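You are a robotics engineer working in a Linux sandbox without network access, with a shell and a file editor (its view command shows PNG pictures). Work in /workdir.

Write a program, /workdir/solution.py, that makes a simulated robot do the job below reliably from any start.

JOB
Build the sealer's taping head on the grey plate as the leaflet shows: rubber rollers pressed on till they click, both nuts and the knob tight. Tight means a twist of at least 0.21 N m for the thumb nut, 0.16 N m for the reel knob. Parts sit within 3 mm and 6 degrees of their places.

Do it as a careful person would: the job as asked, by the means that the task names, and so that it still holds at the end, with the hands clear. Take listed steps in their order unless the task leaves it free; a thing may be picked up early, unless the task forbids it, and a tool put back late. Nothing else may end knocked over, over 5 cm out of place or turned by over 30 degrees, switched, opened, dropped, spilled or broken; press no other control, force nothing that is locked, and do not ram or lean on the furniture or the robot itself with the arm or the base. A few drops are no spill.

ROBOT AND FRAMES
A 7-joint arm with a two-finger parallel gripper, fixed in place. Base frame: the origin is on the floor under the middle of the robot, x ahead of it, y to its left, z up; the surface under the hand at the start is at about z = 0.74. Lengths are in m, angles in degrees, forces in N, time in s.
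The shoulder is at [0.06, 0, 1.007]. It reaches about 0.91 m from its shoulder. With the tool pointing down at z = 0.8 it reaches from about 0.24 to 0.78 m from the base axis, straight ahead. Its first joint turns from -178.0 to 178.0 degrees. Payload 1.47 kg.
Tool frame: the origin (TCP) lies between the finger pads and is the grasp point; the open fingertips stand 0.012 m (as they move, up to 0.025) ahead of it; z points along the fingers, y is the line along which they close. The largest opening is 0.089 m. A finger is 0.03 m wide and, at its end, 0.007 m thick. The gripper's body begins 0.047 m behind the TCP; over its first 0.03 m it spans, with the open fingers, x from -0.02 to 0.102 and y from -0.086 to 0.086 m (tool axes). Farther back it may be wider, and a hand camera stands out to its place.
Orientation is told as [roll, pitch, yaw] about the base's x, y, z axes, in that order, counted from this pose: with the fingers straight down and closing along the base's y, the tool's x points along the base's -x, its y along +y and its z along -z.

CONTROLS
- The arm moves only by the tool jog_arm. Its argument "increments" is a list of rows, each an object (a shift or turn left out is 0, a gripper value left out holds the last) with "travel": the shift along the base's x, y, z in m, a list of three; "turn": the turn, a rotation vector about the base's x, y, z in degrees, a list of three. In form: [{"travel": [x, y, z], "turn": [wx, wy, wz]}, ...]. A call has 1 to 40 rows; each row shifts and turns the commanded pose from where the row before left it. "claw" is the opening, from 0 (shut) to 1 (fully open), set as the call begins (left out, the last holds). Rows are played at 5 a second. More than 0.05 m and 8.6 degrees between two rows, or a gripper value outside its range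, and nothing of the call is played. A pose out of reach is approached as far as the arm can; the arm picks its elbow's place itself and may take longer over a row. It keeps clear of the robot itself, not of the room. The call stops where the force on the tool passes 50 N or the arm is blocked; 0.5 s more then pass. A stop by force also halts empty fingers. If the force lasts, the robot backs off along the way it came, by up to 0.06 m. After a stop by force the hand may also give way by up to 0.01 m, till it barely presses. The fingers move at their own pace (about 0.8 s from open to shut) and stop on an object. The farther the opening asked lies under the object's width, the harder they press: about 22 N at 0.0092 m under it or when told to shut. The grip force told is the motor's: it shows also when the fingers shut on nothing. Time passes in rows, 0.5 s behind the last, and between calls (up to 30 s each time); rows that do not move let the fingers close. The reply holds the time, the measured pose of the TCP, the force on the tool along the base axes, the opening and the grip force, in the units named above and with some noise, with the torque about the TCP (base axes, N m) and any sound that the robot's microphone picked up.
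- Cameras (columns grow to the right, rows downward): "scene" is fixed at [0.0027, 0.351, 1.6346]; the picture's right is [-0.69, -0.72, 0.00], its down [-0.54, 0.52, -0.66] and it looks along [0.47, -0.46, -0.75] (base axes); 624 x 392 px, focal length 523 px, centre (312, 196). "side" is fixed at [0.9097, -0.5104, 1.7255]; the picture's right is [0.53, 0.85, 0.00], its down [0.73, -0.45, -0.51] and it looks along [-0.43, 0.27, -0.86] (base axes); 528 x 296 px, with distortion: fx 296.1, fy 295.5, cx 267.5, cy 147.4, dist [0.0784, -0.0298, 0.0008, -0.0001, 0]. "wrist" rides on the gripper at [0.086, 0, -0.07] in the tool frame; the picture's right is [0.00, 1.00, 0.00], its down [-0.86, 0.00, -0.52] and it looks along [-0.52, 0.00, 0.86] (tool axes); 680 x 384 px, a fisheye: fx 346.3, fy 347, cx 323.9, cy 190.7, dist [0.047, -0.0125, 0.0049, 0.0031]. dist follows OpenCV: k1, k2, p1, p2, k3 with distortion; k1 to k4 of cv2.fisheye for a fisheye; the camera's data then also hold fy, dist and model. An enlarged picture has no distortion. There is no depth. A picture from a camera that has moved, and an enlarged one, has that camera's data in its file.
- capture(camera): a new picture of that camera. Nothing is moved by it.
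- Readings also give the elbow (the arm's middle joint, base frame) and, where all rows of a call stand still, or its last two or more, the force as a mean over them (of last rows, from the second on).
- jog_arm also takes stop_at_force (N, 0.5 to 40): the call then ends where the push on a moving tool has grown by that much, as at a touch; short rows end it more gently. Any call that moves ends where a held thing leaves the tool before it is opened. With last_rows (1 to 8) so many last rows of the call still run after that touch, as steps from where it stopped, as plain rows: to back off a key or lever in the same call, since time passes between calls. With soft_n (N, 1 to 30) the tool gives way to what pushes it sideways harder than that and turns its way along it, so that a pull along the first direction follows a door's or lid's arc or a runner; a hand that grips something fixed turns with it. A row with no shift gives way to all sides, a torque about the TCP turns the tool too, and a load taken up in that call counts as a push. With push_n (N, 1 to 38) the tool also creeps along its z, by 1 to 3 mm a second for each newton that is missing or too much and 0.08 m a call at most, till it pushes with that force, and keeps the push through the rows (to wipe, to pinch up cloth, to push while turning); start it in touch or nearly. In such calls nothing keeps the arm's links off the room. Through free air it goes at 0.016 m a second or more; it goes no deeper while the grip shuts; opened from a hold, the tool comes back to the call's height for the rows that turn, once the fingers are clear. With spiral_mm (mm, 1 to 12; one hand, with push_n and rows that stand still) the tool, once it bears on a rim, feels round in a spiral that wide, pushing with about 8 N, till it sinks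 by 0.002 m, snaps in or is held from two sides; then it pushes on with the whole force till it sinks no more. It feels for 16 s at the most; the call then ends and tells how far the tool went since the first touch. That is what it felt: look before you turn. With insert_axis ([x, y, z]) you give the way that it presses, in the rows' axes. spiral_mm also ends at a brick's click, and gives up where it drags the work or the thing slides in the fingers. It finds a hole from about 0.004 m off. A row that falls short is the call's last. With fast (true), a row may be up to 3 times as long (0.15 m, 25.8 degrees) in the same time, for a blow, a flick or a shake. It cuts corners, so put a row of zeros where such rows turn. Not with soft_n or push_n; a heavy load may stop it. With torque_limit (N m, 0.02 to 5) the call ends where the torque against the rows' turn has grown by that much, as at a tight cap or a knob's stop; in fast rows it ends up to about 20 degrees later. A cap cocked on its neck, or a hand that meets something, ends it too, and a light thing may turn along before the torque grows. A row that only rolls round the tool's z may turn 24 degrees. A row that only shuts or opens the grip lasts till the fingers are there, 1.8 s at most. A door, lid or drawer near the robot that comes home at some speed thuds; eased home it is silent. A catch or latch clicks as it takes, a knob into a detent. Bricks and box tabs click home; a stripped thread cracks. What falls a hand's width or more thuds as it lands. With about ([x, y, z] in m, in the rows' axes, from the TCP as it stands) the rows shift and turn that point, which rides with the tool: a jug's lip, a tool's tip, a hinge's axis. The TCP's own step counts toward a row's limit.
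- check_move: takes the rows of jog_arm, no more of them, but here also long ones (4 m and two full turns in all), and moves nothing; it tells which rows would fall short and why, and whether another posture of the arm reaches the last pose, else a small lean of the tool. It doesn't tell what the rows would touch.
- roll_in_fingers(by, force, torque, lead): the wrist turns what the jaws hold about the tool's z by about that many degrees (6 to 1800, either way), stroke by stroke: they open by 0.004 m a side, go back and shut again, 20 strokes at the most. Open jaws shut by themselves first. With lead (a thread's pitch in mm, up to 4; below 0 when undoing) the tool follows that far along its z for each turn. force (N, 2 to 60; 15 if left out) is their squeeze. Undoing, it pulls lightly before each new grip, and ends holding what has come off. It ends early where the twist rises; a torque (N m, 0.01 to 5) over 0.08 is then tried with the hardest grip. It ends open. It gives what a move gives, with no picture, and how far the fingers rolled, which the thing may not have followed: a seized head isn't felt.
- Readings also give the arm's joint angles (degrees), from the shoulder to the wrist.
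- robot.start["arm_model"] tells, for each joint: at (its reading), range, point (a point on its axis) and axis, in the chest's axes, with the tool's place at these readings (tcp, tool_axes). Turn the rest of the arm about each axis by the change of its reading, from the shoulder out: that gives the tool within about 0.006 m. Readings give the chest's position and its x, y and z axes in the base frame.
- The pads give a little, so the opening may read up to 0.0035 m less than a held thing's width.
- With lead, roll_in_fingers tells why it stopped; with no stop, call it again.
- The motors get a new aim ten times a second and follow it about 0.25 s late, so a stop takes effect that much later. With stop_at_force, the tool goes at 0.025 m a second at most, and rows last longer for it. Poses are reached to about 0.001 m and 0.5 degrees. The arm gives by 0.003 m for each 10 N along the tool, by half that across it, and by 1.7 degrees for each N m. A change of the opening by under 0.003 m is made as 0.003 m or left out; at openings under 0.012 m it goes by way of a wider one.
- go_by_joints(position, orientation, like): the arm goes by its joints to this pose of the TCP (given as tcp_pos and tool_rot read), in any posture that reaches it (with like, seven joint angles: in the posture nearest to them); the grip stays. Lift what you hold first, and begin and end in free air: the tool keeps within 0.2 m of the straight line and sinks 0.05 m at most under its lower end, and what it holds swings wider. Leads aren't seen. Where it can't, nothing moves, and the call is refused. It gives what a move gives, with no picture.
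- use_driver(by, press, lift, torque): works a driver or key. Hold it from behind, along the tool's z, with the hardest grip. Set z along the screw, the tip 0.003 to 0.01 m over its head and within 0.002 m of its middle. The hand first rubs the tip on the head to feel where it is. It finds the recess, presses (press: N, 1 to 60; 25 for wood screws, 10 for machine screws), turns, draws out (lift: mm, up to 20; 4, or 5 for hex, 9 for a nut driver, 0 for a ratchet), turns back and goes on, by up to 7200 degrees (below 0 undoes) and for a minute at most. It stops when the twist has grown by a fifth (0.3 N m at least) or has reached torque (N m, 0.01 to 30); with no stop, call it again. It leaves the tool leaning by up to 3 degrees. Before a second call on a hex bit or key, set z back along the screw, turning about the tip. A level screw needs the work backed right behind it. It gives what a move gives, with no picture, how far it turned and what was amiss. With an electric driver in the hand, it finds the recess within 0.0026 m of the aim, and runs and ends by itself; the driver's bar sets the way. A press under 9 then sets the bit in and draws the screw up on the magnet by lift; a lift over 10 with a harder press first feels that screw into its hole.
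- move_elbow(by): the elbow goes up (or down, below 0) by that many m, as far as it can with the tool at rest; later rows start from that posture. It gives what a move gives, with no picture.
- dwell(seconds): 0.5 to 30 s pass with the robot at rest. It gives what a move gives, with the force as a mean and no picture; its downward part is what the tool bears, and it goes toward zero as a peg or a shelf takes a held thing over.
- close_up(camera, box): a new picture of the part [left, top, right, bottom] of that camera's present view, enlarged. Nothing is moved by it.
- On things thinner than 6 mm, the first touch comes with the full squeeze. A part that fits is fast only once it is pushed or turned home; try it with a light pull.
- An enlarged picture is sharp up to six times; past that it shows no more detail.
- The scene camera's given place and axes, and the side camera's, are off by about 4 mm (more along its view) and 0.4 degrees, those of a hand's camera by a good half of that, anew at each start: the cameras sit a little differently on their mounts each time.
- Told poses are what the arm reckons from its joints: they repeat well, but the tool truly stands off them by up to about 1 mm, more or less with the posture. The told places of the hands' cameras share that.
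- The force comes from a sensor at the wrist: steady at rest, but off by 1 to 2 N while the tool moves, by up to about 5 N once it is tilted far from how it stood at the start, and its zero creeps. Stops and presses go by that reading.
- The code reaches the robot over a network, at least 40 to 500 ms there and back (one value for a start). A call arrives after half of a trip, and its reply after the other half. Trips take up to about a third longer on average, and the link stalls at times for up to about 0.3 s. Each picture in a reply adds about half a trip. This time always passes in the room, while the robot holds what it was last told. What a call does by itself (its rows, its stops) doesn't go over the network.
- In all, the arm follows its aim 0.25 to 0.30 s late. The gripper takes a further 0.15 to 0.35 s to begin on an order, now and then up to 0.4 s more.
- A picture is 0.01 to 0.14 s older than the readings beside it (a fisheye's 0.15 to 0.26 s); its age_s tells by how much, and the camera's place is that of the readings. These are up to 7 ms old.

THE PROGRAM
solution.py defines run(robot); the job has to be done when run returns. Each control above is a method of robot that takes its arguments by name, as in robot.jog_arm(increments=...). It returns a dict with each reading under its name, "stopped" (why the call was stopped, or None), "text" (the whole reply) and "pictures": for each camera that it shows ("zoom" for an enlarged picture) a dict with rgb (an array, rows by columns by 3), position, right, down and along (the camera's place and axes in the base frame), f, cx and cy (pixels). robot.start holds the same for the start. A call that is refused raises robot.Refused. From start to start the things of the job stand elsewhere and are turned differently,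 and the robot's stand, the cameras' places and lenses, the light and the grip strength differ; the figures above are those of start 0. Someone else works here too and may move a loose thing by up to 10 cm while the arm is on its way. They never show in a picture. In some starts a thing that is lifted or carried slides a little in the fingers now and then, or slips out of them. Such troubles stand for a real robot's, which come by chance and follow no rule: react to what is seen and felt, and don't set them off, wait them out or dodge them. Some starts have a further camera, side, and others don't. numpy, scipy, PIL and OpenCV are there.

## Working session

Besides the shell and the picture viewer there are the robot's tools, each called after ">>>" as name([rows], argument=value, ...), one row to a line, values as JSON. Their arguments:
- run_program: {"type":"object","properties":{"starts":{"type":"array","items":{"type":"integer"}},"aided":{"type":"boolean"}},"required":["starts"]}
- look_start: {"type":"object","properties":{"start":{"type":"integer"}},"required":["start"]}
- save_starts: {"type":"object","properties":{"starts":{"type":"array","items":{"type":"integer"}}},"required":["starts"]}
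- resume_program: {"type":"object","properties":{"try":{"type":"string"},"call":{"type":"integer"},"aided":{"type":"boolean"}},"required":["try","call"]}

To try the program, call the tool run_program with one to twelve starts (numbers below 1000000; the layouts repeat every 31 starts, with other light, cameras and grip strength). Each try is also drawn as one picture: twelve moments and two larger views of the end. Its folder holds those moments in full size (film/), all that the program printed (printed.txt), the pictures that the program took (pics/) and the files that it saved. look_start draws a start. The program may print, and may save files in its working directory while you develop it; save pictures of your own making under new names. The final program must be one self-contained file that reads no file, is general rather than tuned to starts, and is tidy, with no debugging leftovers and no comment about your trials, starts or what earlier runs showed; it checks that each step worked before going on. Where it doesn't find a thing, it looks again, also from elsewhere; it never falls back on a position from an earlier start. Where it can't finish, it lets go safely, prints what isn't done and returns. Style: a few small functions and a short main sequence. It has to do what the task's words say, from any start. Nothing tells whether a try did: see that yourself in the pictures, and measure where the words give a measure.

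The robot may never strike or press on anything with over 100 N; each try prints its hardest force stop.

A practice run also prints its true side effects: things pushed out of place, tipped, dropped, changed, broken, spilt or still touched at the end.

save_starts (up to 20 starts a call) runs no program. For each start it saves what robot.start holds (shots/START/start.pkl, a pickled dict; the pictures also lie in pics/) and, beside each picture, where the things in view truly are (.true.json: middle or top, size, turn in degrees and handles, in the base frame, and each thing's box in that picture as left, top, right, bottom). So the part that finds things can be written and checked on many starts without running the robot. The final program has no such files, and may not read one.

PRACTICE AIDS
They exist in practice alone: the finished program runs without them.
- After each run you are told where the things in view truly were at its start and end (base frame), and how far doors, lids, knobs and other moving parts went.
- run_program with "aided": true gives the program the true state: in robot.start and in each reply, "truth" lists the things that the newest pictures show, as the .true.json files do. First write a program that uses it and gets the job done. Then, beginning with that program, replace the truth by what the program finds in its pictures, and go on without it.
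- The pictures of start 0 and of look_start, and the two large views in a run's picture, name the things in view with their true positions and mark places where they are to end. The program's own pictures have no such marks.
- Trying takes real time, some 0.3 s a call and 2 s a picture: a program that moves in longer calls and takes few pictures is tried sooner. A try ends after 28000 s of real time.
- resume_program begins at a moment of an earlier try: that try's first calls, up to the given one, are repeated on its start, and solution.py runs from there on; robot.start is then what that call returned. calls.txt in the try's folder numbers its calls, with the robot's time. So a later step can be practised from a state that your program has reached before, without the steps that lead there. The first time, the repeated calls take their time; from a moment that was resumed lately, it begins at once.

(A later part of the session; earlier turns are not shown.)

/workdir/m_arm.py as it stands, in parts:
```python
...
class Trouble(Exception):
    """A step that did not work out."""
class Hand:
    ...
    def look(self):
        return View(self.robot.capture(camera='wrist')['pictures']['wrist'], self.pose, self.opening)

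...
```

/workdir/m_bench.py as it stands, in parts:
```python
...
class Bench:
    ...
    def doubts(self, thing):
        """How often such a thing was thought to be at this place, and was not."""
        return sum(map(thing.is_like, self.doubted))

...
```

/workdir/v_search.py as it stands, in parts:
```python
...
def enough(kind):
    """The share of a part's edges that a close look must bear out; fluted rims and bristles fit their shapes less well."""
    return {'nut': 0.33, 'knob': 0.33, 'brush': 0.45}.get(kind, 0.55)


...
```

```bash
cd /workdir && cat m_plan.py m_bench.py
```

```text
# ---------------------------------------------------------------- planning grasps

PAD, CARRY = 11 * MM, TABLE + 0.115
ANY = tuple(range(0, 360, 15))
Grip = namedtuple('Grip', 'frame width spare shift', defaults=(16 * MM, 0))
Plan = namedtuple('Plan', 'grip place tool goal')


def across(height, width, spins=(0,), aside=0):
    """Grips that close across a part's axis (mm, degrees)."""
    return [Grip(pose((0, 0, height * MM), (0, 0, spin)) @ DOWN @ pose((0, aside * MM, 0)), width * MM) for spin in spins]


def endwise(length):
    return [Grip(pose((0, 0, length / 2 * MM), (90, 0, 0)), length * MM)]


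def tube_grips(length, width):
    return endwise(length) + across(length / 2, width)


GRIPS = {'long arm': across(45, 18, ANY), 'short arm': across(45, 18, ANY), 'knurled roller': across(44, 22),
         'guide roller': across(44, 19), 'spacer': across(47, 16), 'cover': across(13.5, 40, (0, 180)), 'nut': across(14, 27.5),
         'red roller': across(37, 34), 'black roller': across(37, 34), 'brush': across(37, 34, (90, 270)),
         'hub': across(58, 22, ANY), 'tape': across(41, 19, aside=44.5) + across(41, 19, aside=-44.5), 'knob': across(16, 39)}
OTHER_GRIPS = {'knurled roller': tube_grips(55, 22), 'guide roller': tube_grips(55, 19), 'spacer': tube_grips(58, 16),
               'red roller': tube_grips(50, 34) + across(13, 34), 'black roller': tube_grips(50, 34) + across(13, 34),
               'nut': endwise(14.7) + across(10, 27.5), 'knob': endwise(19.7) + across(13, 39),
               'brush': endwise(48) + across(37, 34, aside=-8) + across(37, 34, (180,), 8),
               'cover': across(18, 3, (0, 180), 18.5) + across(18, 3, (0, 180), -18.5)}
TO_LET_GO = 8 * MM


def awkward_grips(kind):
    """Grips for a part that has fallen or is hemmed in: the fingers open less, and may stand to one side."""
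    return [grip._replace(spare=10 * MM, shift=shift * MM) for grip in GRIPS[kind] + OTHER_GRIPS.get(kind, []) for shift in (0, -7, 7)]


def likenesses(thing):
    """The turns that leave a part as it was."""
    spins = [pose(turn=(0, 0, spin)) for spin in (ANY if thing.kind in ROUND else [0])]
    reversible = thing.kind in TUBES + ('tape', 'brush') and not thing.keyed
    return spins + [spin @ end_for_end(thing.kind) for spin in spins if reversible]


@cache
def hand_boxes(opening):
    """Middles and half sizes of boxes around the hand, in the tool frame; the first two are the fingertips."""
    wide = opening / 2 / MM + 45
    solids = finger_solids(opening) + [box(-20, 20, -wide, wide, -77, -47), box(0, 118, -30, 30, -125, -50),
                                       box(-40, 40, -65, 65, -170, -77), box(-68, 0, -28, 28, -155, -78),
                                       box(-48, 48, -48, 48, -290, -170)]
    return np.array([[(s.x, s.y, (s.z0 + s.z1) / 2), (s.a, s.b, (s.z1 - s.z0) / 2)] for s in solids]).transpose(1, 0, 2)


def undersides(tool, opening):
    """How low each of the hand's boxes comes."""
    middles, halves = hand_boxes(opening)
    return apply(tool, middles)[:, 2] - halves @ abs(tool[2, :3])


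def gap(tool, opening, points):
    """The distance from the hand to the nearest of the points (30 mm at most)."""
    middles, halves = hand_boxes(opening)
    local = apply(inv(tool), points)
    local = local[((local > (middles - halves).min(0) - 0.03) & (local < (middles + halves).max(0) + 0.03)).all(1)]
    return np.linalg.norm(np.maximum(abs(local[:, None] - middles) - halves, 0), axis=2).min(initial=0.03)


def forearm_gap(arm, joints, points):
    """The room around the forearm and the wrist's housing, taken as a row of balls."""
    _, pivots, axes = arm.forward(joints)
    middles = pivots[5] - np.vstack([np.outer(np.linspace(0, 0.3, 7), axes[4]), np.outer((-0.04, 0.04), axes[5])])
    tall = points[points[:, 2] > middles[:, 2].min() - 0.09]
    return min(middles[:, 2].min() - TABLE, np.linalg.norm(tall[:, None] - middles, axis=2).min(initial=1)) - 0.06


def tilt(T):
    return np.degrees(np.arccos(min(abs(T[2, 2]), 1)))


def merit(arm, tool, opening, points, floor):
    """How good a pose is to take or leave a part in (roomy, upright, easy to reach); not above zero if it won't do."""
    room = undersides(tool, opening)[2:].min() - floor - 2 * MM
    room = room > 0 and min(room, gap(tool, opening, points[points[:, 2] > floor + MM]))
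    joints = [arm.solve(raised(tool, height)) for height in (0, CARRY - floor + 0.015)] if room > 1.5 * MM else [None]
    if any(q is None for q in joints) or abs(joints[0] - joints[1]).max() > 50 or forearm_gap(arm, joints[0], points) < 5 * MM:
        return 0
    strain = 0.3 * tilt(tool) + 40 * abs(tool[2, 1]) + (joints[0][4] / 50) ** 2 + (joints[0][6] / 70) ** 2
    return 30 + 12 * np.log(min(room, 12 * MM) / MM) - strain


def clear_of_floors(hold, width, rests):
    """The tool's pose on a part, slid along the pads till the fingers clear the floor in each rest; None if it leans too far."""
    for place, floor in rests:
        tool = place @ hold
        if tool[2, 2] > -0.45 or abs(tool[2, 1]) > 0.55:
            return None
        up = tool[2, :3] * (1, 0, 1)
        hold = hold @ pose(up / (up @ up) * max(floor - undersides(tool, width)[:2].min(), 0))
    return hold if all(undersides(place @ hold, width)[2:].min() > floor + 4 * MM for place, floor in rests) else None


def grasps(arm, thing, grips, leans, goal, points):
    """The ways to take a part that will also do for leaving it as it rests in the goal, each with its worth."""
    floor, later = bottom(thing.kind, thing.pose), (goal, bottom(thing.kind, goal))
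    places, higher = [thing.pose @ likeness for likeness in likenesses(thing)], points[points[:, 2] > floor + MM]
    for grip, lean in product(grips, leans):
        reach, opening = finger_reach(grip.width), grip.width + grip.spare
        centred = grip.frame @ pose(turn=(0, lean, 0)) @ pose((grip.shift, 0, PAD - reach))
        for place in places:
            hold = clear_of_floors(centred, grip.width, [later, (place, floor + 2 * MM)])
            if hold is None:
                continue
            x, _, z = apply(inv(hold), grip.frame[:3, 3])
            depth, tool = min(0.015 - abs(x), reach - z, 8 * MM) / MM, place @ hold
            if depth > -1 and gap(hold, opening, cloud(thing.kind)) > MM and gap(tool, grip.width, higher) > 2 * MM:
                value = merit(arm, tool, opening, points, floor) * ((depth + 1.5) / 9.5) ** 0.3
                if value > 0:
                    yield value / (1 + sum(abs(tool - other).max() < 0.3 for other in thing.shunned)), Plan(grip, place, tool, None)


def best_goal(arm, kind, grip, held, goals, points, suits=lambda index: True):
    """The merit of the best suitable goal for a part that is held in this way, and that goal."""
    values = [merit(arm, goal @ inv(held), grip.width + TO_LET_GO, points, bottom(kind, goal)) for goal in goals]
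    return next(((values[k], goals[k]) for k in np.argsort(values)[::-1] if values[k] > 0 and suits(k)), (0, None))


def plan(arm, thing, grips, leans, goals, points, suits=lambda index: True):
    """The best way to take a part and bring it to one of the goals, or None."""
    ways = sorted(grasps(arm, thing, grips, leans, goals[0], points), key=lambda pair: -pair[0]) if goals else []
    found, record = None, 0
    for value, way in ways[:30]:
        if value > record + 2:
            other, goal = best_goal(arm, thing.kind, way.grip, inv(way.tool) @ way.place, goals, points, suits)
            if min(value, other) > record:
                found, record = way._replace(goal=goal), min(value, other)
    return found


def ways_to_rest(kind):
    return sorted(RESTS.get(kind, [UPRIGHT]) + [(0, -90, 0)] * (kind in ROUND), key=np.linalg.norm)


def free_places(arm, kind, turn, table, points):
    """Poses for a part on bare table, well inside its edges and within easy reach."""
    def leeway(spots):
        return np.minimum(taken.query(spots[:, :2])[0], table.margin(spots) - 0.04)

    taken, spots, goals = cKDTree(points[:, :2]), np.insert(np.mgrid[-1:1:0.015, -1:1:0.015].reshape(2, -1).T, 2, TABLE, 1), []
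    spots = spots[abs(np.hypot(*(spots - arm.shoulder)[:, :2].T) - 0.48) < 0.17]
    worth = leeway(spots)
    for _ in range(6):
        spot = spots[worth.argmax()]
        worth[np.linalg.norm(spots - spot, axis=1) < 0.08] = -1
        goals += [pose(spot, (0, 0, yaw)) @ resting(kind, turn) for yaw in range(0, 360, 30)]
    rooms = [leeway(apply(goal, some(cloud(kind), 200))).min() for goal in goals]
    return [goal for goal, room in zip(goals, rooms) if room > np.clip(max(rooms) - 4 * MM, 5 * MM, 18 * MM)]


def plan_regrasp(arm, thing, table, points, seats):
    """A way to stand a part up ready for its seat; or to put it where it can be turned on from; or just to move it."""
    def leads_on(goal):
        moved = Thing(kind, goal, thing.keyed)
        if goal[2, 2] > 0.99:
            return not seats or plan(arm, moved, GRIPS[kind], [0], seats, points)
        grips, then, least = (GRIPS[kind], UPRIGHT, 25) if goal[2, 2] > -0.99 else (awkward_grips(kind), LYING, 15)
        return any(value > least for value, _ in grasps(arm, moved, grips, (30, -30, 60, -60), resting(kind, then), points))

    kind = thing.kind
    for choosy, turn in product((True, False), ways_to_rest(kind)):
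        goals = free_places(arm, kind, turn, table, points)
        suits = cache(lambda index: not choosy or leads_on(goals[index]))
        for grips, every in ((GRIPS[kind], 10 if any(turn) else 5), (awkward_grips(kind), 15)):
            found = plan(arm, thing, grips, range(-180, 180, every), goals, points, suits)
            if found:
                return found
    return None


def plan_drag(arm, thing, table, points):
    """The pose for the closed fingertips on top of a part (None if there is none), and the shift that takes it into the open."""
    def openness(shift):
        room = sum(min(higher.query(thing.outline + part * shift)[0].min(), 0.03) for part in (0.2, 0.6, 1))
        return room + min(table.margin(thing.middle + shift), 0.06) - max(np.linalg.norm(thing.middle + shift - arm.shoulder), 0.8)

    higher = cKDTree(points[points[:, 2] > bottom(thing.kind, thing.pose) + MM])
    shift = max((apply(pose(turn=(0, 0, yaw)), (0.05, 0, 0)) for yaw in ANY), key=openness)
    crest = thing.points[thing.points[:, 2] > thing.points[:, 2].max() - MM]
    distances = np.linalg.norm(crest - arm.shoulder, axis=1)
    spot = crest[distances < distances.min() + 8 * MM].mean(0)
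    tools = [pose(spot, (0, 0, spin)) @ DOWN @ pose(turn=(0, lean, 0)) @ pose((0.015 * (lean > 0), 0, -finger_reach(0)))
             for spin, lean in product(ANY, (0, 25, 50))]
    value, tool = top((min(merit(arm, at, 0, points, TABLE) for at in (tool, pose(shift) @ tool)), tool) for tool in tools)
    return tool if value > 0 else None, shift


# ---------------------------------------------------------------- the leaflet's steps

Step = namedtuple('Step', 'kind base seat tip yaws')


def step(kind, at, height, tip, yaws=ANY, base='plate'):
    """A part, its seat on the plate or on an arm (mm), the height of the pin's tip, and the turns that it may have."""
    return Step(kind, base, pose(np.array([*at, height]) * MM), (tip - height) * MM, yaws)


STEPS = [step('long arm', ROW[1], DECK, 68, [-99]), step('short arm', ROW[4], DECK, 68, [-78]),
         step('knurled roller', ROW[2], DECK, 68), step('guide roller', ROW[3], DECK, 68),
         step('spacer', ROW[0], DECK, 88), step('spacer', ROW[5], DECK, 88),
         step('cover', (-62.65, 45), DECK + 58, 88, [0, 180]),
         step('nut', ROW[0], DECK + 63, 88), step('nut', ROW[5], DECK + 63, 88),
         step('red roller', (92, 0), 7.3, 60, base='long arm'), step('black roller', (74, 0), 7.3, 60, base='short arm'),
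         step('brush', (-63.7, -30), DECK, 36, [0]), step('hub', SPINDLE, DECK, 87, [0, 90, 180, 270]),
         step('tape', SPINDLE, DECK + 3, DECK + 45), step('knob', SPINDLE, DECK + 64, 87)]


# ---------------------------------------------------------------- the bench as it has been seen

BEARINGS = np.arange(-72, 97, 12)
LIKELY = 1.05  # the least score of a place that is worth going to
STOCK = [kind for kind in TONES for _ in range({'plate': 0, 'nut': 2, 'spacer': 2}.get(kind, 1))]


class Bench:
    """The things on the table, the one in the fingers, and the ways between them."""

    def __init__(self, robot):
        self.hand = Hand(robot)
        self.arm, self.things, self.doubted, self.first_views, self.misses = self.hand.arm, [], [], [], 0
        self.load = self.held = self.grip = self.table = self.wanted = None
        self.rounds = cycle((0.53, 0.48, 0.56, 0.43, 0.6))

    def others(self, thing):
        return [other for other in self.things if other is not thing]

    def obstacles(self, thing):
        fixed = [self.arm.column] + ([self.table.wall] if self.table else [])
        return np.vstack([other.points for other in self.others(thing)] + fixed)

    def get(self, kind):
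        return next(thing for thing in self.things if thing.kind == kind)

    def over(self, bearing, radius, height):
        """The tool upright at this place, with its camera on the far side."""
        return pose((*self.arm.shoulder[:2], height), (0, 0, bearing)) @ pose((radius, 0, 0), (0, 0, 180)) @ DOWN

    def carried(self, tool):
        """Points of the fingertips and of what they hold."""
        points = apply(self.held, some(cloud(self.load.kind), 300)) if self.load else np.zeros((0, 3))
        return apply(tool, np.vstack([points, (0, 0, 0.025)]))

    def aloft(self, tool):
        lowest = min(undersides(tool, self.hand.opening).min(), self.carried(tool)[:, 2].min())
        return raised(tool, max(CARRY - lowest, 0))

    def is_clear(self, route, points):
        """Whether the hand and its load pass everything on a route through these postures."""
        opening, tree = self.hand.opening, cKDTree(points)
        for start, end in zip(route, route[1:]):
            for joints in np.linspace(start, end, 20)[1:-1]:
                tool = self.arm.forward(joints)[0]
                room = min(gap(tool, opening, points), tree.query(self.carried(tool))[0].min(), forearm_gap(self.arm, joints, points))
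                if room < 0.015 or self.aloft(tool)[2, 3] > tool[2, 3] + 0.02:
                    return False
        return True

    def rise(self):
        if self.aloft(self.hand.aim)[2, 3] > self.hand.aim[2, 3] + 3 * MM:
            self.hand.reach(self.aloft(self.hand.aim))

    def travel(self, goal):
        """Go up, over everything, and down to the goal."""
        self.rise()
        top, points = self.aloft(goal), self.obstacles(self.load)
        leave, enter = (self.over(self.arm.bearing(T[:3, 3]), 0.45, TABLE + 0.25) for T in (self.hand.pose, goal))
        for stops in ([top], [leave, top], [enter, top], [leave, enter, top]):
            postures = [self.arm.solve(stop) for stop in stops]
            if any(joints is None for joints in postures):
                raise Trouble('the place is out of reach')
            if self.is_clear([self.hand.joints, *postures], points[points[:, 2] > TABLE + 0.05]):
                break
        for stop, joints in zip(stops, postures):
            if self.load:
                self.hand.carry(joints)
            else:
                self.hand.fly(stop, joints)
        self.hand.reach(goal)

    def scan(self, bearings, radius=0.53):
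        """Views from high up at these bearings, as far as the table goes and there is room."""
        views, points = [], self.obstacles(self.load)
        for bearing in sorted(bearings, reverse=bool(self.arm.bearing(self.hand.pose[:3, 3]) > np.mean(bearings))):
            tool = self.over(bearing, radius, TABLE + 0.32) @ pose(turn=(20, 0, 0)) @ pose(turn=(0, 0, -90))
            if not self.table or self.table.margin(tool[:3, 3]) > -0.17 and gap(tool, WIDEST, points) > 0.025:
                self.travel(tool)
                views.append(self.hand.look())
        return views

    def around(self, point):
        """The bearings from which a thing is in view that lies up to a hand's length from this point."""
        width = np.degrees(0.15 / np.hypot(*(point - self.arm.shoulder)[:2])) + 12
        return BEARINGS[abs(BEARINGS - np.clip(self.arm.bearing(point), BEARINGS[0], BEARINGS[-1])) < width]

    def layers(self, views):
        return Layers(views, self.hand.mount, self.table.white)

    def calibrate(self, plate):
        """Look at the plate with the hand turned four ways, to learn how the camera sits on it."""
        spot, views = apply(plate.pose, (-0.06, 0.02, 0)), []
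        radius = min(np.hypot(*(spot - self.arm.shoulder)[:2]), 0.58)
        for twist, height in ((-135, 0.23), (-45, 0.135), (45, 0.23), (135, 0.135)):
            self.travel(self.over(self.arm.bearing(spot), radius, TABLE + height) @ pose(turn=(0, 0, twist)))
            views.append(self.hand.look())
        spread, mount_spread = (5, 5, 0.3, 0.05, 0.05, 2), (3, 3, 4, 0.3, 0.3, 0.3)
        fits = [fit(views, nudged(self.hand.told_mount, (0, 0, z)), Thing('plate', nudged(plate.pose, (x, y, 0))),
                    spread, (6, 4, 2.5, 1.5, 1, 1, 0.7), mount_spread=mount_spread)
                for x, y, z in product((-6, 0, 6), (-9, -4.5, 0, 4.5, 9), (-5, 0, 5))]
        plate.pose, mount, _ = max(fits, key=lambda result: result[2])
        plate.pose, mount, share = fit(views, mount, plate, spread, (4, 3, 2.5, 2, 1.5, 1.5, 1, 1, 0.7), mount_spread=mount_spread)
        if share < 0.28:
            raise Trouble('the plate is not where it was seen')
        self.hand.mount = mount

    def likeliest(self, layers, kind, known):
        """A list with the likeliest place of a thing, if it is likely at all."""
        return [thing for score, thing in locate(layers, self.table, kind, known)[:1] if score > LIKELY]

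    def survey(self):
        """Find the table, then the plate, and then everything else."""
        self.things, views = [], self.scan(BEARINGS[BEARINGS > -15], next(self.rounds))
        self.table = Table(Layers(views, self.hand.mount, rungs=1))
        self.first_views = views + self.scan(BEARINGS[BEARINGS <= -15])
        self.things = self.likeliest(self.layers(self.first_views), 'plate', [])
        if not self.things:
            raise Trouble('the plate is not to be seen')
        self.calibrate(self.get('plate'))
        layers = self.layers(self.first_views)
        for kind in STOCK:
            self.things += self.likeliest(layers, kind, self.things)

    def follow(self, base, place):
        """Move a base to a newly measured pose, and with the plate everything that is fitted on it."""
        change = place @ inv(base.pose)
        for thing in self.things:
            if thing is base or thing.fitted and base.kind == 'plate':
                thing.pose = change @ thing.pose

    def find_plate_again(self):
        plate = self.get('plate')
        for found in self.likeliest(self.layers(self.scan(self.around(plate.middle))), 'plate', []):
            place = pose(turn=(0, 0, (rotation_of(found.pose @ inv(plate.pose))[2] + 90) % 180 - 90)) @ plate.pose
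            place[:2, 3] = found.pose[:2, 3]
            self.follow(plate, place)

    def from_two_sides(self, thing):
        """Enlarged pictures of a thing from its left and its right, from as near as there is room."""
        views, points, bearing = [], self.obstacles(thing), self.arm.bearing(thing.middle)
        radius = np.clip(np.hypot(*(thing.middle - self.arm.shoulder)[:2]), 0.35, 0.64)
        for twist in (90, -90):
            tools = [self.over(bearing, min(radius, far), TABLE + height) @ pose(turn=(0, 0, twist))
                     for far, height in ((0.64, 0.15), (0.54, 0.2), (0.45, 0.28))]
            self.travel(next((tool for tool in tools if gap(tool, WIDEST, points) > 0.02), tools[-1]))
            views.append(self.hand.look_closely(thing.outline))
        return views

    def examine(self, thing):
        """Measure a part from two sides, however it lies; returns whether it is there."""
        def rested(guess):
            share, found = settle(guess, views, mount, others, (7, 4, 3, 2), loose=4)
            rest = Thing(thing.kind, at_rest(found, others))
            hovering = min(abs(bottom(thing.kind, found.pose) - floor_under(found, others)), 5 * MM)
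            return share - 0.03 * hovering / MM, rest

        views, mount, others = self.from_two_sides(thing), self.hand.mount, self.others(thing)
        rough, found = -1, thing
        for tries in (variants, propped, variants):
            rough, found = top([(rough, found), *map(rested, tries(found))])
        share, found = settle(found, views, mount, others, (3, 2))
        thing.sure = min(rough, share) * min(1.4 * in_sight(found, views, mount, others), 1) > 0.8 * enough(thing.kind)
        if thing.sure:
            thing.pose = found.pose
        return thing.sure

    def doubts(self, thing):
        """How often such a thing was thought to be at this place, and was not."""
        return sum(map(thing.is_like, self.doubted))

    def look_on_pin(self):
        """Take down the wanted part if it has dropped onto its pin."""
        kind, views = self.wanted.kind, self.from_two_sides(self.wanted)
        guesses = [Thing(kind, raised(self.wanted.pose, height)) for height in (0, 8 * MM)]
        share, thing = top(settle(guess, views, self.hand.mount, self.things, (4, 3, 2, 1.5), loose=1) for guess in guesses)
        if share > enough(kind) + 0.1 * (self.doubts(thing) - 1):
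            thing.sure = True
            self.things.append(thing)

    def search(self, kind, bearings, least):
        """Scan for a part, and examine the likeliest places: rather those that look new and have not failed before."""
        views = self.scan(bearings, next(self.rounds))
        hopes = {thing: score - 0.4 * looks_the_same(thing, self.hand.mount, views, self.first_views) - 0.35 * self.doubts(thing)
                 for score, thing in locate(self.layers(views), self.table, kind, self.things)}
        for thing in sorted((thing for thing in hopes if hopes[thing] > least), key=hopes.get, reverse=True)[:3]:
            if self.examine(thing):
                return self.things.append(thing)
            self.doubted.append(thing)
        if kind == self.wanted.kind:
            self.look_on_pin()

    def lose(self, thing):
        """A part is not where it was: look for it nearby."""
        self.things.remove(thing)
        self.doubted.append(thing)
        self.search(thing.kind, self.around(thing.middle), least=LIKELY)

    def spare(self, kind):
        """The nearest loose part of this kind; if none is known, the whole table is searched."""
        loose = [thing for thing in self.things if thing.kind == kind and not thing.fitted]
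        if not loose:
            self.search(kind, BEARINGS - 6, least=0)
        return min(loose, key=lambda thing: np.linalg.norm(thing.middle - self.hand.pose[:3, 3]), default=None)
```

```bash
cd /workdir && cat m_act.py; cat t_log.py; cat tmp/p1.py; cat tmp/sp2.py
```

```text
# ---------------------------------------------------------------- handling the parts

TORQUES = {'nut': 0.32, 'knob': 0.25}
PITCH = 1.25
NUDGES = [(0, 0), (-1, 0), (0, 0), (1, 0), (-0.5, 1), (-0.5, -1), (-2, 0), (1, 1), (1, -1), (-1.5, 1.5), (-1.5, -1.5), (2, 0), (0, 2), (0, -2)]
PARTLY = 0.33  # the share of its edges that a picture must bear out of a thing that is half covered


def confirm(bench, thing, reaches):
    """Look closely at a resting part and correct its pose; returns the correction."""
    def fitted(guess, reaches=(7, 4, 2.5, 1.5)):
        return settle(guess, [view], bench.hand.mount, bench.others(thing), reaches)

    kind, view = thing.kind, bench.hand.look_closely(thing.outline)
    share, found = fitted(thing, reaches)
    if share < 0.65:
        borne, nearby = top(map(fitted, round_about(kind, thing.pose, 11 * MM)))
        share, found = (borne, nearby) if borne > max(share + 0.15, 0.55) else (share, found)
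    if kind in CAPS and tilt(thing.pose) < 45:
        borne, overturned = fitted(Thing(kind, found.pose @ pose((0, 0, SHAPES[kind][0].z1), OVERTURNED)))
        share, found = (borne, overturned) if borne > share + 0.1 else (share, found)
    if share < enough(kind):
        bench.lose(thing)
        raise Trouble(f'the {kind} is not where it was')
    change, as_planned = found.pose @ inv(thing.pose), found.is_like(thing)
    thing.pose = found.pose
    if not as_planned:
        raise Trouble(f'the {kind} has shifted')
    return change


def take(bench, thing, way):
    """Take hold of a part, looking at it on the way down and again before the fingers close."""
    hand, (grip, place, tool, _) = bench.hand, way
    thing.sure, thing.shunned = False, thing.shunned + [tool]
    hand.grip(grip.width + grip.spare)
    bench.travel(raised(tool, 0.08))
    for reaches in ((6, 4, 2.5, 1.5), (3, 2, 1.5)):
        change = confirm(bench, thing, reaches)
        place, tool = change @ place, change @ tool
        hand.reach(raised(tool, hand.aim[2, 3] - tool[2, 3]), stop_at_force=6)
        hand.reach(tool, stop_at_force=6)
    hand.grip(0)
    if abs(hand.opening - grip.width + MM) > 4 * MM:
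        raise Trouble(f'the fingers did not close on the {thing.kind}')
    bench.load, bench.grip, bench.held = thing, grip, inv(hand.pose) @ place
    bench.held[1, 3] -= (bench.held @ grip.frame)[1, 3]
    thing.sure, thing.shunned = True, thing.shunned[:-1]


def look_at_load(bench, target):
    """Measure how the part sits in the fingers, where it may have slid; returns the view, which also shows the target."""
    hand, thing = bench.hand, bench.load
    thing.pose, pads = hand.pose @ bench.held, hand.pose @ pose((0, 0, finger_reach(hand.opening) - PAD))
    view = hand.look_closely(np.vstack([thing.outline, target]))
    place, _, share = fit([view], hand.mount, thing, (1, 0.5, 0.15, 0.3, 0.4, 0.4), (3, 2, 1.2, 0.8), pivot=pads)
    share += 0.1
    for down, turn in ((0, 0), (6, 0), (3, 9), (3, -9), (12, 0), (6, 20), (6, -20)):
        guess = Thing(thing.kind, pads @ pose((0, 0, down * MM), (0, turn, 0)) @ inv(pads) @ thing.pose)
        slid, _, borne = fit([view], hand.mount, guess, (3, 0.5, 4, 0.5, 6, 1), (7, 4, 2.5, 1.5, 1, 0.8), pivot=pads)
        if borne > share:
            place, share = slid, borne
    thing.pose, bench.held = place, inv(hand.pose) @ place
    return view


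def let_go(bench):
    if bench.load:
        bench.load.pose = bench.hand.pose @ bench.held
    opening = bench.grip.width if bench.load else bench.hand.opening
    bench.load = None
    bench.hand.grip(opening + TO_LET_GO)


def set_down(bench, goal):
    """Stand or lay the held part on the table."""
    hand, thing = bench.hand, bench.load
    bench.travel(raised(goal @ inv(bench.held), 0.04))
    look_at_load(bench, goal[:3, 3])
    tool = goal @ inv(bench.held)
    hand.reach(raised(tool, 0.02), stop_at_force=6)
    hand.move(raised(tool, -0.005), stride=0.003, stop_at_force=4)
    if hand.pose[2, 3] > tool[2, 3] + 8 * MM:
        raise Trouble('something is in the way on the table')
    let_go(bench)
    thing.pose = goal
    bench.rise()


def take_aim(bench, step, seat):
    """From just over the pin, measure the part and its base; returns the share of the base that was borne out."""
    hand, base = bench.hand, bench.get(step.base)
    hover = raised(base.pose @ seat @ inv(bench.held), step.tip + 0.018)
    if np.hypot(*(hover - hand.aim)[:2, 3]) < 0.02:
        hand.reach(hover)
    else:
        bench.travel(hover)
    view = look_at_load(bench, raised(base.pose @ seat, step.tip - 0.015)[:3, 3])
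    spread = (1, 1, 0.03, 0.01, 0.01, 0.1 if step.base == 'plate' else 1)
    place, _, share = fit([view], hand.mount, base, spread, (3, 2, 1, 0.7), bench.others(base))
    if share > PARTLY:
        bench.follow(base, place)
    return share


def holds_fast(hand):
    """Try the held part with a light pull."""
    return bool(hand.move(raised(hand.aim, 0.012), stride=MM, stop_at_force=4))


def thread_takes(hand):
    """Give a nut its first part of a turn; returns whether it then holds."""
    turn = min(150, hand.arm.high[6] - hand.joints[6])
    hand.move(hand.aim @ pose((0, 0, PITCH * MM * turn / 360), (0, 0, turn)), torque_limit=0.1)
    return holds_fast(hand)


def put_on(bench, step, goal):
    """Bring the held part down over its pin till it sits or its thread has taken, a little aside after each miss; returns its seat."""
    hand, base = bench.hand, bench.get(step.base)
    seat, threaded = inv(base.pose) @ goal, step.kind in CAPS
    short = 9 * MM if step.base == 'plate' else 20 * MM
    for _ in range(7):
        if take_aim(bench, step, seat) < 0.45 or bench.misses % 5 == 4:
            bench.find_plate_again()
            if take_aim(bench, step, seat) < 0.2:
                raise Trouble(f'the {step.base} is not where it was')
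        nudge = np.multiply(NUDGES[bench.misses % len(NUDGES)], 0.9 if threaded else 1.5)
        tool, hand.sounds = nudged(base.pose @ seat @ inv(bench.held), (*nudge, 0)), ''
        if threaded and (tilt(tool) > 3 or abs(bench.held[0, 3]) > 3 * MM):
            raise Trouble(f'the {step.kind} sits askew in the fingers')
        bench.misses += 1
        hand.reach(raised(tool, step.tip + 3 * MM))
        hand.move(raised(tool, -4 * MM), stride=0.005, stop_at_force=8 if threaded else 10)
        if hand.pose[2, 3] - tool[2, 3] < short and (not threaded or thread_takes(hand)):
            bench.misses = 0
            return base.pose @ seat
        hand.move(raised(hand.aim, tool[2, 3] + step.tip + 0.018 - hand.aim[2, 3]), stride=0.005, stop_at_force=20)
    raise Trouble(f'the {step.kind} does not go on')


def tighten(hand, kind):
    """Roll a nut down its thread; returns whether it came tight."""
    for _ in range(8):
        stopped = hand.do('roll_in_fingers', by=1800, force=20, torque=TORQUES[kind], lead=PITCH)
        if stopped:
            print(f'{kind}: {stopped}')
            felt = re.search(r'(\d+\.\d+) N m', stopped)
            return float(felt[1]) > 0.8 * TORQUES[kind] if felt else 'torque asked for' in stopped
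    return False


def press_home(hand, goal):
    """Press a rubber roller down with the fingertips, astride its pin; returns whether it has clicked."""
    spin, opening = np.degrees(np.arctan2(-hand.aim[0, 1], hand.aim[1, 1])), 0.014
    tool = pose(goal[:3, 3] + (0, 0, 0.05 + finger_reach(opening)), (0, 0, spin)) @ DOWN
    if 'snap' not in hand.sounds:
        hand.reach(raised(hand.aim, tool[2, 3] + 0.025 - hand.aim[2, 3]))
        hand.grip(opening)
        hand.reach(raised(tool, 0.025))
        hand.move(raised(tool, -0.021), stride=0.002, stop_at_force=36)
        hand.move(raised(tool, 5 * MM))
    print('rubber roller:', 'clicked' if 'snap' in hand.sounds else 'no click')
    return 'snap' in hand.sounds


def height_over_seat(bench, thing, goal):
    """Look at a part that was let go; returns how far it stands proud, or None if it is not on its pin."""
    bench.hand.reach(raised(bench.hand.aim, 0.05))
    thing.pose = goal
    view = bench.hand.look_closely(thing.outline)
    fits = [fit([view], bench.hand.mount, Thing(thing.kind, raised(goal, height)), (0.5, 0.5, 3, 0.3, 0.3, 1), (4, 3, 2, 1.5),
                bench.others(thing)) for height in (0, 8 * MM)]
    place, _, share = max(fits, key=lambda result: result[2])
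    height = place[2, 3] - goal[2, 3]
    return height if share > PARTLY and height > -5 * MM else None


def fix_in_place(bench, step, thing, goal):
    """Put the held part on, fasten it and check it; returns whether it is fitted.

    A rubber roller that goes right down without a click is upside down, and will be turned over.
    """
    hand, again = bench.hand, np.linalg.norm(thing.pose[:3, 3] - goal[:3, 3]) < 0.016
    fast = again and holds_fast(hand)
    if not fast:
        goal = put_on(bench, step, goal)
    firm = step.kind in CAPS and tighten(hand, step.kind)
    let_go(bench)
    firm = firm or step.kind in RUBBERS and (press_home(hand, goal) or fast)
    height = height_over_seat(bench, thing, goal)
    if height is None and not firm:
        bench.lose(thing)
        raise Trouble(f'the {step.kind} is not on its pin')
    seated = again or (height or 0) < 3.5 * MM
    thing.fitted = seated and (firm or step.kind not in CAPS + RUBBERS)
    if not thing.fitted:
        thing.pose = raised(goal, height)
        if seated and step.kind in RUBBERS:
            thing.pose, thing.keyed = thing.pose @ end_for_end(step.kind), True
    return thing.fitted


def is_there(bench, thing):
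    """Make sure of a part before it is taken; one that isn't seen, or has foiled many grasps, is looked for anew."""
    if len(thing.shunned) > 3 or not (thing.sure or bench.examine(thing)):
        bench.lose(thing)
    return thing in bench.things


def drag_clear(bench, thing):
    """Draw a part that the fingers can't get round a little way over the table, under their tips."""
    hand, (tool, shift) = bench.hand, plan_drag(bench.arm, thing, bench.table, bench.obstacles(thing))
    if tool is not None:
        hand.grip(0)
        bench.travel(raised(tool, 0.015))
        if hand.move(raised(tool, -5 * MM), stride=0.003, stop_at_force=4):
            hand.move(pose(shift) @ hand.aim, stride=0.004, push_n=5, insert_axis=[0, 0, -1])
        bench.rise()


def make_ready(bench, thing, seats):
    """Move a part to where it can be taken upright, or else a loose neighbour out of its way."""
    near = cKDTree(thing.points)
    distance = {other: near.query(other.points)[0].min() for other in bench.things if other.kind in GRIPS and not other.fitted}
    for part in sorted(distance, key=distance.get):
        if distance[part] < 0.05 and is_there(bench, part):
            way = plan_regrasp(bench.arm, part, bench.table, bench.obstacles(part), seats * (part is thing))
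            if way:
                take(bench, part, way)
                return set_down(bench, way.goal)
    drag_clear(bench, thing)
    bench.lose(thing)
    raise Trouble(f'there is no room to take the {thing.kind}')


def fit_part(bench, step):
    """One try at a step; returns whether the part is fitted."""
    seats = [bench.get(step.base).pose @ step.seat @ pose(turn=(0, 0, yaw)) for yaw in step.yaws]
    bench.wanted = Thing(step.kind, seats[0])
    thing = bench.spare(step.kind)
    if not (thing and is_there(bench, thing)):
        return False
    way = plan(bench.arm, thing, GRIPS[thing.kind], [0], seats, bench.obstacles(thing))
    if not way:
        make_ready(bench, thing, seats)
        return False
    take(bench, thing, way)
    return fix_in_place(bench, step, thing, way.goal)


def lower(bench):
    """Bring the held part straight down till it touches."""
    drop = bench.carried(bench.hand.aim)[:, 2].min() - TABLE
    bench.hand.move(raised(bench.hand.aim, -drop), stop_at_force=4)


def recover(bench):
    """After a trouble: put down what is still held, or look for what has fallen."""
    hand, thing = bench.hand, bench.load
    if thing and hand.reading['grip_force'] > 3 and hand.opening > bench.grip.width / 2:
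        points = bench.obstacles(thing)
        for turn in ways_to_rest(thing.kind):
            goals = free_places(bench.arm, thing.kind, turn, bench.table, points)
            value, goal = best_goal(bench.arm, thing.kind, bench.grip, bench.held, goals, points)
            if value > 0:
                return set_down(bench, goal)
        lower(bench)
    let_go(bench)
    if thing:
        bench.lose(thing)
    bench.rise()


def give_up(bench):
    """Leave what is still held straight below, and draw the hand up."""
    with suppress(Trouble):
        if bench.load:
            lower(bench)
        let_go(bench)
        bench.rise()


def keep_trying(bench, action, tries):
    """Whether an action came off, with the bench put in order after each trouble."""
    troubled = False
    for _ in range(tries):
        try:
            if troubled:
                recover(bench)
            troubled = False
            if action() in (None, True):
                return True
        except (Trouble, ValueError) as why:
            print('trouble:', why)
            troubled = True
    return False


def run(robot):
    bench, left = Bench(robot), list(STEPS)
    if keep_trying(bench, bench.survey, 3):
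        while left and keep_trying(bench, lambda: fit_part(bench, left[0]), 20):
            left.pop(0)
    if not keep_trying(bench, lambda: recover(bench), 3):
        give_up(bench)
    print('not done: ' + ', '.join(step.kind for step in left) if left else 'the taping head is built')


import pickle, time as _time, sys as _sys
np.set_printoptions(precision=1, suppress=True, linewidth=220)
LOG = open('log.txt', 'w', buffering=1); CALLS = [0]; TRUTH = [None]; BENCH = [None]
def log(*a): print(f'{CALLS[0]:4d}', *a, file=LOG)
def vec(T): return np.r_[T[:3, 3] / MM, rotation_of(T)]
_print = print
def print(*a, **k):
    if k: return _print(*a, **k)
    log('!!' if a[0] == 'trouble:' else '--', *a)
    if isinstance(a[-1], ValueError):
        import traceback; log(traceback.format_exc())
    if a[0] != 'trouble:': _print(*a)
_STD = ('clock','tcp_pos','tool_rot','force','torque','gripper_width','grip_force','joint angles','elbow','chest position','chest axes')
class _Robot:
    def __init__(s, r): s.r, s.start, s.Refused = r, r.start, r.Refused
    def __getattr__(s, name):
        def call(**k):
            CALLS[0] += 1
            if _time.time() - T0 > CAP: raise TimeoutError('wall cap')
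            try: r = getattr(s.r, name)(**k)
            except s.Refused as e: CALLS[0] -= 1; log('    REFUSED', name, e); raise
            if r.get('truth'): TRUTH[0] = r['truth']
            if 'tcp_pos' in r and name not in ('capture', 'close_up'):
                extra = [l[:110] for l in r['text'].split('\n') if l.split(':')[0] not in _STD and not l.startswith(('joints allow', 'stopped in', 'truth', 'mean force', 'strokes')) and l.strip()]
                if r['stopped'] or name == 'roll_in_fingers' or k.get('claw') == 0 or r.get('heard'):
                    log('   ', name[:4], 's%s' % k['stop_at_force'] if 'stop_at_force' in k else 'shut' if k.get('claw') == 0 else '', 'F', np.array(r['force']), 'z %.1f w %.1f g %.0f' % (r['tcp_pos'][2] * 1e3 - 740, r['gripper_width'] * 1e3, r['grip_force']), re.sub(r'the force on the tool changed.*|; the commanded.*|stopped in ', '', r['stopped'] or '')[:80], r.get('heard') or '', r.get('fingers rolled') or '')
            return r
        return call
def draw(v, mount, things, name):
    im = v.data['rgb'].copy()
    for kind, P, colour in things:
        tc = inv(v.tool @ mount) @ P
        p, _ = edges(SHAPES[kind], inv(tc)[:3, 3], .002); p = p[~hidden(apply(mount @ tc, p), mount[:3, 3], v.fingers, .0007)]
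        for u in project(v.data, apply(tc, p)):
            if v.inside(u): cv2.circle(im, (int(u[0] * 8), int(u[1] * 8)), 7, colour, -1, cv2.LINE_AA, 3)
    cv2.imwrite(name, im[..., ::-1])
def _pack(views): return [(v.data, v.tool, 2 * (abs(v.fingers[1].y) - v.fingers[1].b)) for v in views]
def _dump(who, views, mount, kind, P0, P, others, spread=None, reaches=None, pivot=None):
    for i, v in enumerate(views[:2]): draw(v, mount, [(kind, P, (255, 0, 255))], f'f{CALLS[0]:04d}_{who}{"b" * i}_{kind.split()[0]}.jpg')
    pickle.dump((_pack(views), mount, kind, P0, spread, reaches, [(o.kind, o.pose) for o in others], pivot), open(f'f{CALLS[0]:04d}_{who}_{kind.split()[0]}.pkl', 'wb'))
_fit = fit; LAST = [None]
def fit(views, mount, thing, spread, reaches, others=(), pivot=None, mount_spread=None):
    P, M, share = _fit(views, mount, thing, spread, reaches, others, pivot, mount_spread)
    who = _sys._getframe(1).f_code.co_name; SHARES.append(share); LAST[0] = views
    if who == 'look_at_load' and spread[0] == 1 or who in ('take_aim', 'height_over_seat'):
        pv = thing.pose if pivot is None else pivot
        if who == 'take_aim': log('  fit', who, thing.kind, vec(inv(pv) @ P @ inv(thing.pose) @ pv), '%.2f' % share, versus(thing.kind, P))
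        _dump(who, views, mount, thing.kind, thing.pose, P, others, spread, reaches, pivot)
    return P, M, share
_calibrate = Bench.calibrate
def _cal(self, plate):
    P = plate.pose
    try: _calibrate(self, plate)
    finally:
        log('  calib', vec(inv(P) @ plate.pose), 'mount', vec(inv(self.hand.told_mount) @ self.hand.mount), '%.2f>%.2f' % (max(SHARES[-46:-1]), SHARES[-1]), versus('plate', plate.pose))
        _dump('calibrate', LAST[0], self.hand.mount, 'plate', P, plate.pose, [])
Bench.calibrate = _cal
_confirm = confirm; _lose = Bench.lose; PENDING = []
def _lost(self, thing):
    while PENDING: PENDING.pop()()
    log('  LOSE', thing.kind); _lose(self, thing)
Bench.lose = _lost
def confirm(bench, thing, reaches):
    n, m, P = len(SHARES), thing.middle, thing.pose
    def tell():
        S = SHARES[n:]
        if not S: return
        log('  conf', thing.kind, (thing.middle - m) / MM, rotation_of(thing.pose @ inv(P)), '%.2f' % S[0], 'multi %.2f' % max(S[1:10]) if len(S) > 2 else '', 'flip %.2f' % S[-1] if len(S) in (2, 11) else '', versus(thing.kind, thing.pose))
        _dump('confirm', LAST[0], bench.hand.mount, thing.kind, P, thing.pose, bench.others(thing), None, reaches)
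    PENDING.append(tell)
    try: return _confirm(bench, thing, reaches)
    finally:
        while PENDING: PENDING.pop()()
_examine = Bench.examine
def _exam(self, thing):
    n, m, P = len(SHARES), thing.middle, thing.pose; ok = _examine(self, thing)
    log('  exam', thing.kind, 'ok' if ok else 'FAILED', m / MM, (thing.middle - m) / MM, rotation_of(thing.pose @ inv(P)), 'best %.2f last %.2f' % (max(SHARES[n:]), SHARES[-1]), versus(thing.kind, thing.pose))
    _dump('examine', LAST[0], self.hand.mount, thing.kind, P, thing.pose, self.others(thing)); return ok
Bench.examine = _exam
SHARES = []; T0 = _time.time(); CAP = 6000
NAMES={'taping head plate':'plate','long swing arm':'long arm','short swing arm':'short arm','spacer tube':'spacer','wiping brush':'brush','cover plate':'cover','reel hub':'hub','parcel tape roll':'tape','thumb nut':'nut','reel knob':'knob'}
def versus(kind, P):
    T = [t for t in TRUTH[0] or [] if NAMES.get(t['name'], t['name']) == kind or t['name'] == 'rubber roller' and kind in ('red roller', 'black roller')]
    if not T: return ''
    c = apply(P, (cloud(kind).min(0) + cloud(kind).max(0)) / 2); t = min(T, key=lambda t: np.linalg.norm(c - t['centre'])); d = (t['centre'] - c) / MM
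    return f"TRUE {d} tilt {t['tilt']}/{tilt(P):.0f}" if abs(d).max() > 3 or abs(min(t['tilt'], 180 - t['tilt']) - tilt(P)) > 2 or kind in TORQUES and (t['tilt'] > 135) != (P[2, 2] < -.7) else ''
_locate = locate
def locate(layers, table, kind, *a):
    C = _locate(layers, table, kind, *a)
    if not C or BENCH[0] or C[0][0] < 1.5 or versus(kind, C[0][1].pose): log('  locate', kind, [(round(float(q), 2), c.middle / MM, round(tilt(c.pose))) for q, c in C[:3]], versus(kind, C[0][1].pose) if C else '')
    return C
_take = take
def take(bench, thing, way):
    log('TAKE', thing.kind, thing.middle / MM, 'tilt %.0f/%.0f' % (tilt(way.tool), np.degrees(np.arccos(thing.pose[2, 2].clip(-1, 1)))), '>%.0f/%.0f' % (tilt(way.goal @ inv(way.place) @ way.tool), tilt(way.goal)), 'awk%.0f' % (way.grip.width / MM) if way.grip.spare < .012 else '', bench.arm.solve(way.tool).round())
    _take(bench, thing, way)
_look_at_load = look_at_load
def look_at_load(bench, target):
    before = bench.held; v = _look_at_load(bench, target); d = vec(bench.held @ inv(before))
    log('  load', bench.load.kind, d, '%.2f' % SHARES[-8], '%.2f' % max(SHARES[-7:]), versus(bench.load.kind, bench.load.pose))
    draw(v, bench.hand.mount, [(bench.load.kind, bench.load.pose, (255, 0, 255))], f'f{CALLS[0]:04d}_load_{bench.load.kind.split()[0]}.jpg')
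    return v
_put_on = put_on
def put_on(bench, step, goal):
    goal = _put_on(bench, step, goal); h = bench.hand
    if step.kind in TORQUES:
        R = inv(goal @ inv(bench.held))[:3, :3]; P = h.pose @ bench.held
        log('  ENGAGED', step.kind, 'off %s F %s' % tuple(np.round(v, 2).tolist() for v in (R @ (P - goal)[:3, 3] / MM, R @ np.array(h.reading['force']))))
    return goal
_hos = height_over_seat
def height_over_seat(bench, thing, goal):
    h = _hos(bench, thing, goal); log('  seat', thing.kind, h if h is None else '%.1f' % (h / MM), '%.2f' % max(SHARES[-2:]), versus(thing.kind, goal)); return h
_fit_part = fit_part
def fit_part(bench, step):
    BENCH[0] = bench; h = bench.hand
    pickle.dump((h.mount, h.told_mount, vars(bench.table), [(t.kind, t.pose, t.fitted) for t in bench.things], [s is step for s in STEPS].index(True)), open(f'state{CALLS[0]:04d}.pkl', 'wb'))
    log('STEP', step.kind, 'clock %.0f wall %.0f cpu %.0f' % (h.reading['clock'], _time.time() - T0, _time.process_time()))
    return _fit_part(bench, step)
_layers = Bench.layers
def _lay(self, views):
    pickle.dump((self.hand.mount, vars(self.table), _pack(views), [(t.kind, t.pose) for t in self.things]), open(f'scan{CALLS[0]:04d}.pkl', 'wb'))
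    if not self.things: log('  table', vec(self.table.pose), self.table.white * 100, len(views))
    return _layers(self, views)
Bench.layers = _lay
_run = run
RESUME = None
def run(robot):
    robot = _Robot(robot)
    try:
        if RESUME:
            mount, told, table, things, k = pickle.loads(RESUME)
            def survey(b):
                b.hand.mount, b.hand.told_mount, b.table = mount, told, Table.__new__(Table); vars(b.table).update(table)
                for kind, P, fitted in things: b.things.append(Thing(kind, P)); b.things[-1].fitted = fitted; b.things[-1].sure = P[2, 2] > .99
                b.first_views = b.scan(BEARINGS)
            Bench.survey = survey; del STEPS[:k]
        _run(robot)
    except Exception:
        import traceback; log(traceback.format_exc()); _print("CRASH")
    log('END wall %.0f' % (_time.time() - T0))
from sets import *
def load(n): return pickle.load(open(f'/workdir/shots/{n%31}/start.pkl','rb'))
def state(path):
    M,told,tb,things,k=pickle.load(open(path,'rb')); n=int(path.split('start')[1].split('/')[0]); T=[]
    for kind,P,fitted in things: T.append(Thing(kind,P)); T[-1].fitted=fitted
    return Arm(load(n)),table_of(tb),T
if __name__=='__main__':
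    arm,tb,T=state('/workdir/runs/029_start187/state0046.pkl'); t=[o for o in T if o.kind=='hub'][0]
    pts=np.vstack([o.points for o in T if o is not t]+[arm.column,tb.wall])
    print([(o.kind,o.middle.round(2)) for o in T if o.kind in('leaflet','hub')], np.hypot(*(t.middle-arm.shoulder)[:2]))
    G=free_places(arm,'hub',UPRIGHT,tb,pts); print(len(G),{tuple(g[:2,3].round(2)) for g in G})
    W=sorted(grasps(arm,t,GRIPS['hub'],range(-180,180,5),G[0] if G else pose(),pts),key=lambda p:-p[0]); print(len(W),[(round(v),round(tilt(w.tool))) for v,w in W[:10]])
from p1 import *
import p1, off
from multiprocessing import Pool
C=[c for c in pickle.load(open('spc.pkl','rb')) if c[1][0,3]>.1 and '197' not in c[0]]
def mk(tone,mode):
    def score(self, cells, yaw, count):
        faces, around = some(self.faces, count // 5), some(self.around, count // 5)
        inside, outside = (np.mean(list(self.tones(cells, points, yaw)), 0, dtype=np.float32) for points in (faces, around)); d=inside-outside
        base=self.outline(cells, some(self.rims, count), yaw) + np.minimum(self.colour(cells, faces, yaw), 0.5)+self.outline(cells, some(self.streaks, count // 3), yaw) - 0.3
        if mode==0: return base-np.clip(.09-d[:,0],0,.4)
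        if mode==1: return base
        if mode==2: return base-np.clip(.2-d[:,0]-6*d[:,2],0,.4)
        if mode==3: return base-np.clip(.3-.5*np.maximum(d[:,0],0)-6*d[:,2],0,.4)
    return tone,score
VAR=[mk((.15,-.01,.05),0),mk((-.12,-.02,.06),1),mk((-.12,-.02,.06),2),mk((-.12,-.02,.06),3)]
def work(c):
    f,P=c; M,tb,V,T=scanned(f); t=Thing('spacer',P); L=Layers(V,M,tb.white)
    if len(T)<2: T=[Thing(k,Q) for k,Q,_ in pickle.load(open(sorted(glob.glob(os.path.dirname(f)+'/state0*.pkl'))[0],'rb'))[3]]
    T=[o for o in T if not(o.kind=='spacer' and np.linalg.norm(o.middle-t.middle)<.02)]
    cells=free_cells(L,tb,T,True); out=[]
    for tone,score in VAR:
        off.POLISHED=tone; Template.score=score
        G=guesses(L,'spacer',resting('spacer',LYING),cells,8); d=[np.linalg.norm(Thing('spacer',g).middle-t.middle) for s,g in G]
        tr=[(k,s) for k,((s,g),e) in enumerate(zip(G,d)) if e<.012][:1]; fa=[s for (s,g),e in zip(G,d) if e>.04][:1]
        out.append('%s %.2f/%.2f'%(*(tr[0] if tr else('-',0)),fa[0] if fa else 0))
    return f'{f[-25:-4]} {len(V):2d} '+' | '.join(out)
if __name__=='__main__': print('\n'.join(Pool(2).map(work,C,1)))
```

```bash
cd /workdir && python3 - <<'E'
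import re
p='m_bench.py'; s=open(p).read()
s=s.replace("if share > enough(kind) + 0.1 * (self.doubts(thing) - 1):","if share > enough(kind) + 0.05 * (self.doubts(thing) + 1):")
s=s.replace("""                views.append(self.hand.look())
        return views

    def around""","""                views.append(self.hand.look())
        if not views:
            raise Trouble('there is no room to look from')
        return views

    def around""")
open(p,'w').write(s)
E
grep -n "views + self.scan" m_bench.py; cat off.py | head -30; cat tmp/sets.py | head -40; nproc
```

```text
120:        self.first_views = views + self.scan(BEARINGS[BEARINGS <= -15])
from tools import *
exec(''.join(open(f'/workdir/{n}.py').read() for n in ['v_core','v_parts','v_fit','v_find','v_search','m_arm','m_plan','m_bench','m_act']))
np.set_printoptions(precision=2,suppress=True,linewidth=200)
def vec(T): return np.r_[T[:3,3]/MM,rotation_of(T)]
def pic(path):
    d=json.load(open(path+'.json')); d['rgb']=np.ascontiguousarray(rd(path+'.png')); return d
def draw(v,mount,things,step=.0015):
    im=v.data['rgb'].copy()
    for S,P in things:
        tc=inv(v.tool@mount)@P
        p,_=edges(S,inv(tc)[:3,3],step); p=p[~hidden(apply(mount@tc,p),mount[:3,3],v.fingers,.0007)]
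        for u in project(v.data,apply(tc,p)):
            if v.inside(u): cv2.circle(im,(int(u[0]*8),int(u[1]*8)),7,(255,0,255),-1,cv2.LINE_AA,3)
    return im
def survey(n):
    M,L=pickle.load(open(glob.glob(f'/workdir/runs/*_start{n}/log.pkl')[-1],'rb')); return M,[View(*l) for l in L]
def ortho(views,M,z,lo,hi,res):
    x,y=np.meshgrid(np.arange(lo[0],hi[0],res),np.arange(hi[1],lo[1],-res)); P=np.dstack([x,y,x*0+z])
    out=np.zeros((*x.shape,3),np.uint8); best=np.full(x.shape,1e9)
    for v in views:
        C=v.tool@M; u=project(v.data,apply(inv(C),P)); d=np.linalg.norm(P-C[:3,3],axis=2)+np.where(v.inside(u)&(u[...,1]<245),0,1e9)
        im=cv2.remap(v.data['rgb'],u.astype(np.float32),None,cv2.INTER_LINEAR); m=d<best; out[m]=im[m]; best[m]=d[m]
    return out
NAMES={'taping head plate':'plate','long swing arm':'long arm','short swing arm':'short arm','knurled roller':'knurled roller','guide roller':'guide roller','spacer tube':'spacer','wiping brush':'brush','cover plate':'cover','reel hub':'hub','parcel tape roll':'tape','rubber roller':'roller','thumb nut':'nut','reel knob':'knob'}
def truth(n):
    T=[]
    for f in glob.glob(f'/workdir/shots/{n%31}/pics/*.true.json'):
        for t in json.load(open(f))['things']:
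            if not any(t['name']==u['name'] and t['centre']==u['centre'] for u in T): T.append(t)
    out=[]
import sys; sys.path.insert(0,'/workdir')
from off import *
import re
def scans():
    out=[]
    for d in sorted(glob.glob('/workdir/runs/02[5-9]_*')+glob.glob('/workdir/runs/03*')):
        f=sorted(glob.glob(d+'/scan0*.pkl'))
        if f and int(f[0][-8:-4])<70: out.append((int(d.split('start')[1]),f[0]))
    return out+[(n,None) for n in (63,65,68,70,71,73,77,81)]
def get(n,f):
    if f: M,tb,V,T=scanned(f)
    else:
        _,M,V,_=calibrated(n); tb=Table(Layers(V,M,rungs=1)); T=[Thing(k,P) for k,P in truth(n) if k=='plate']
    return M,tb,V,T
2
```

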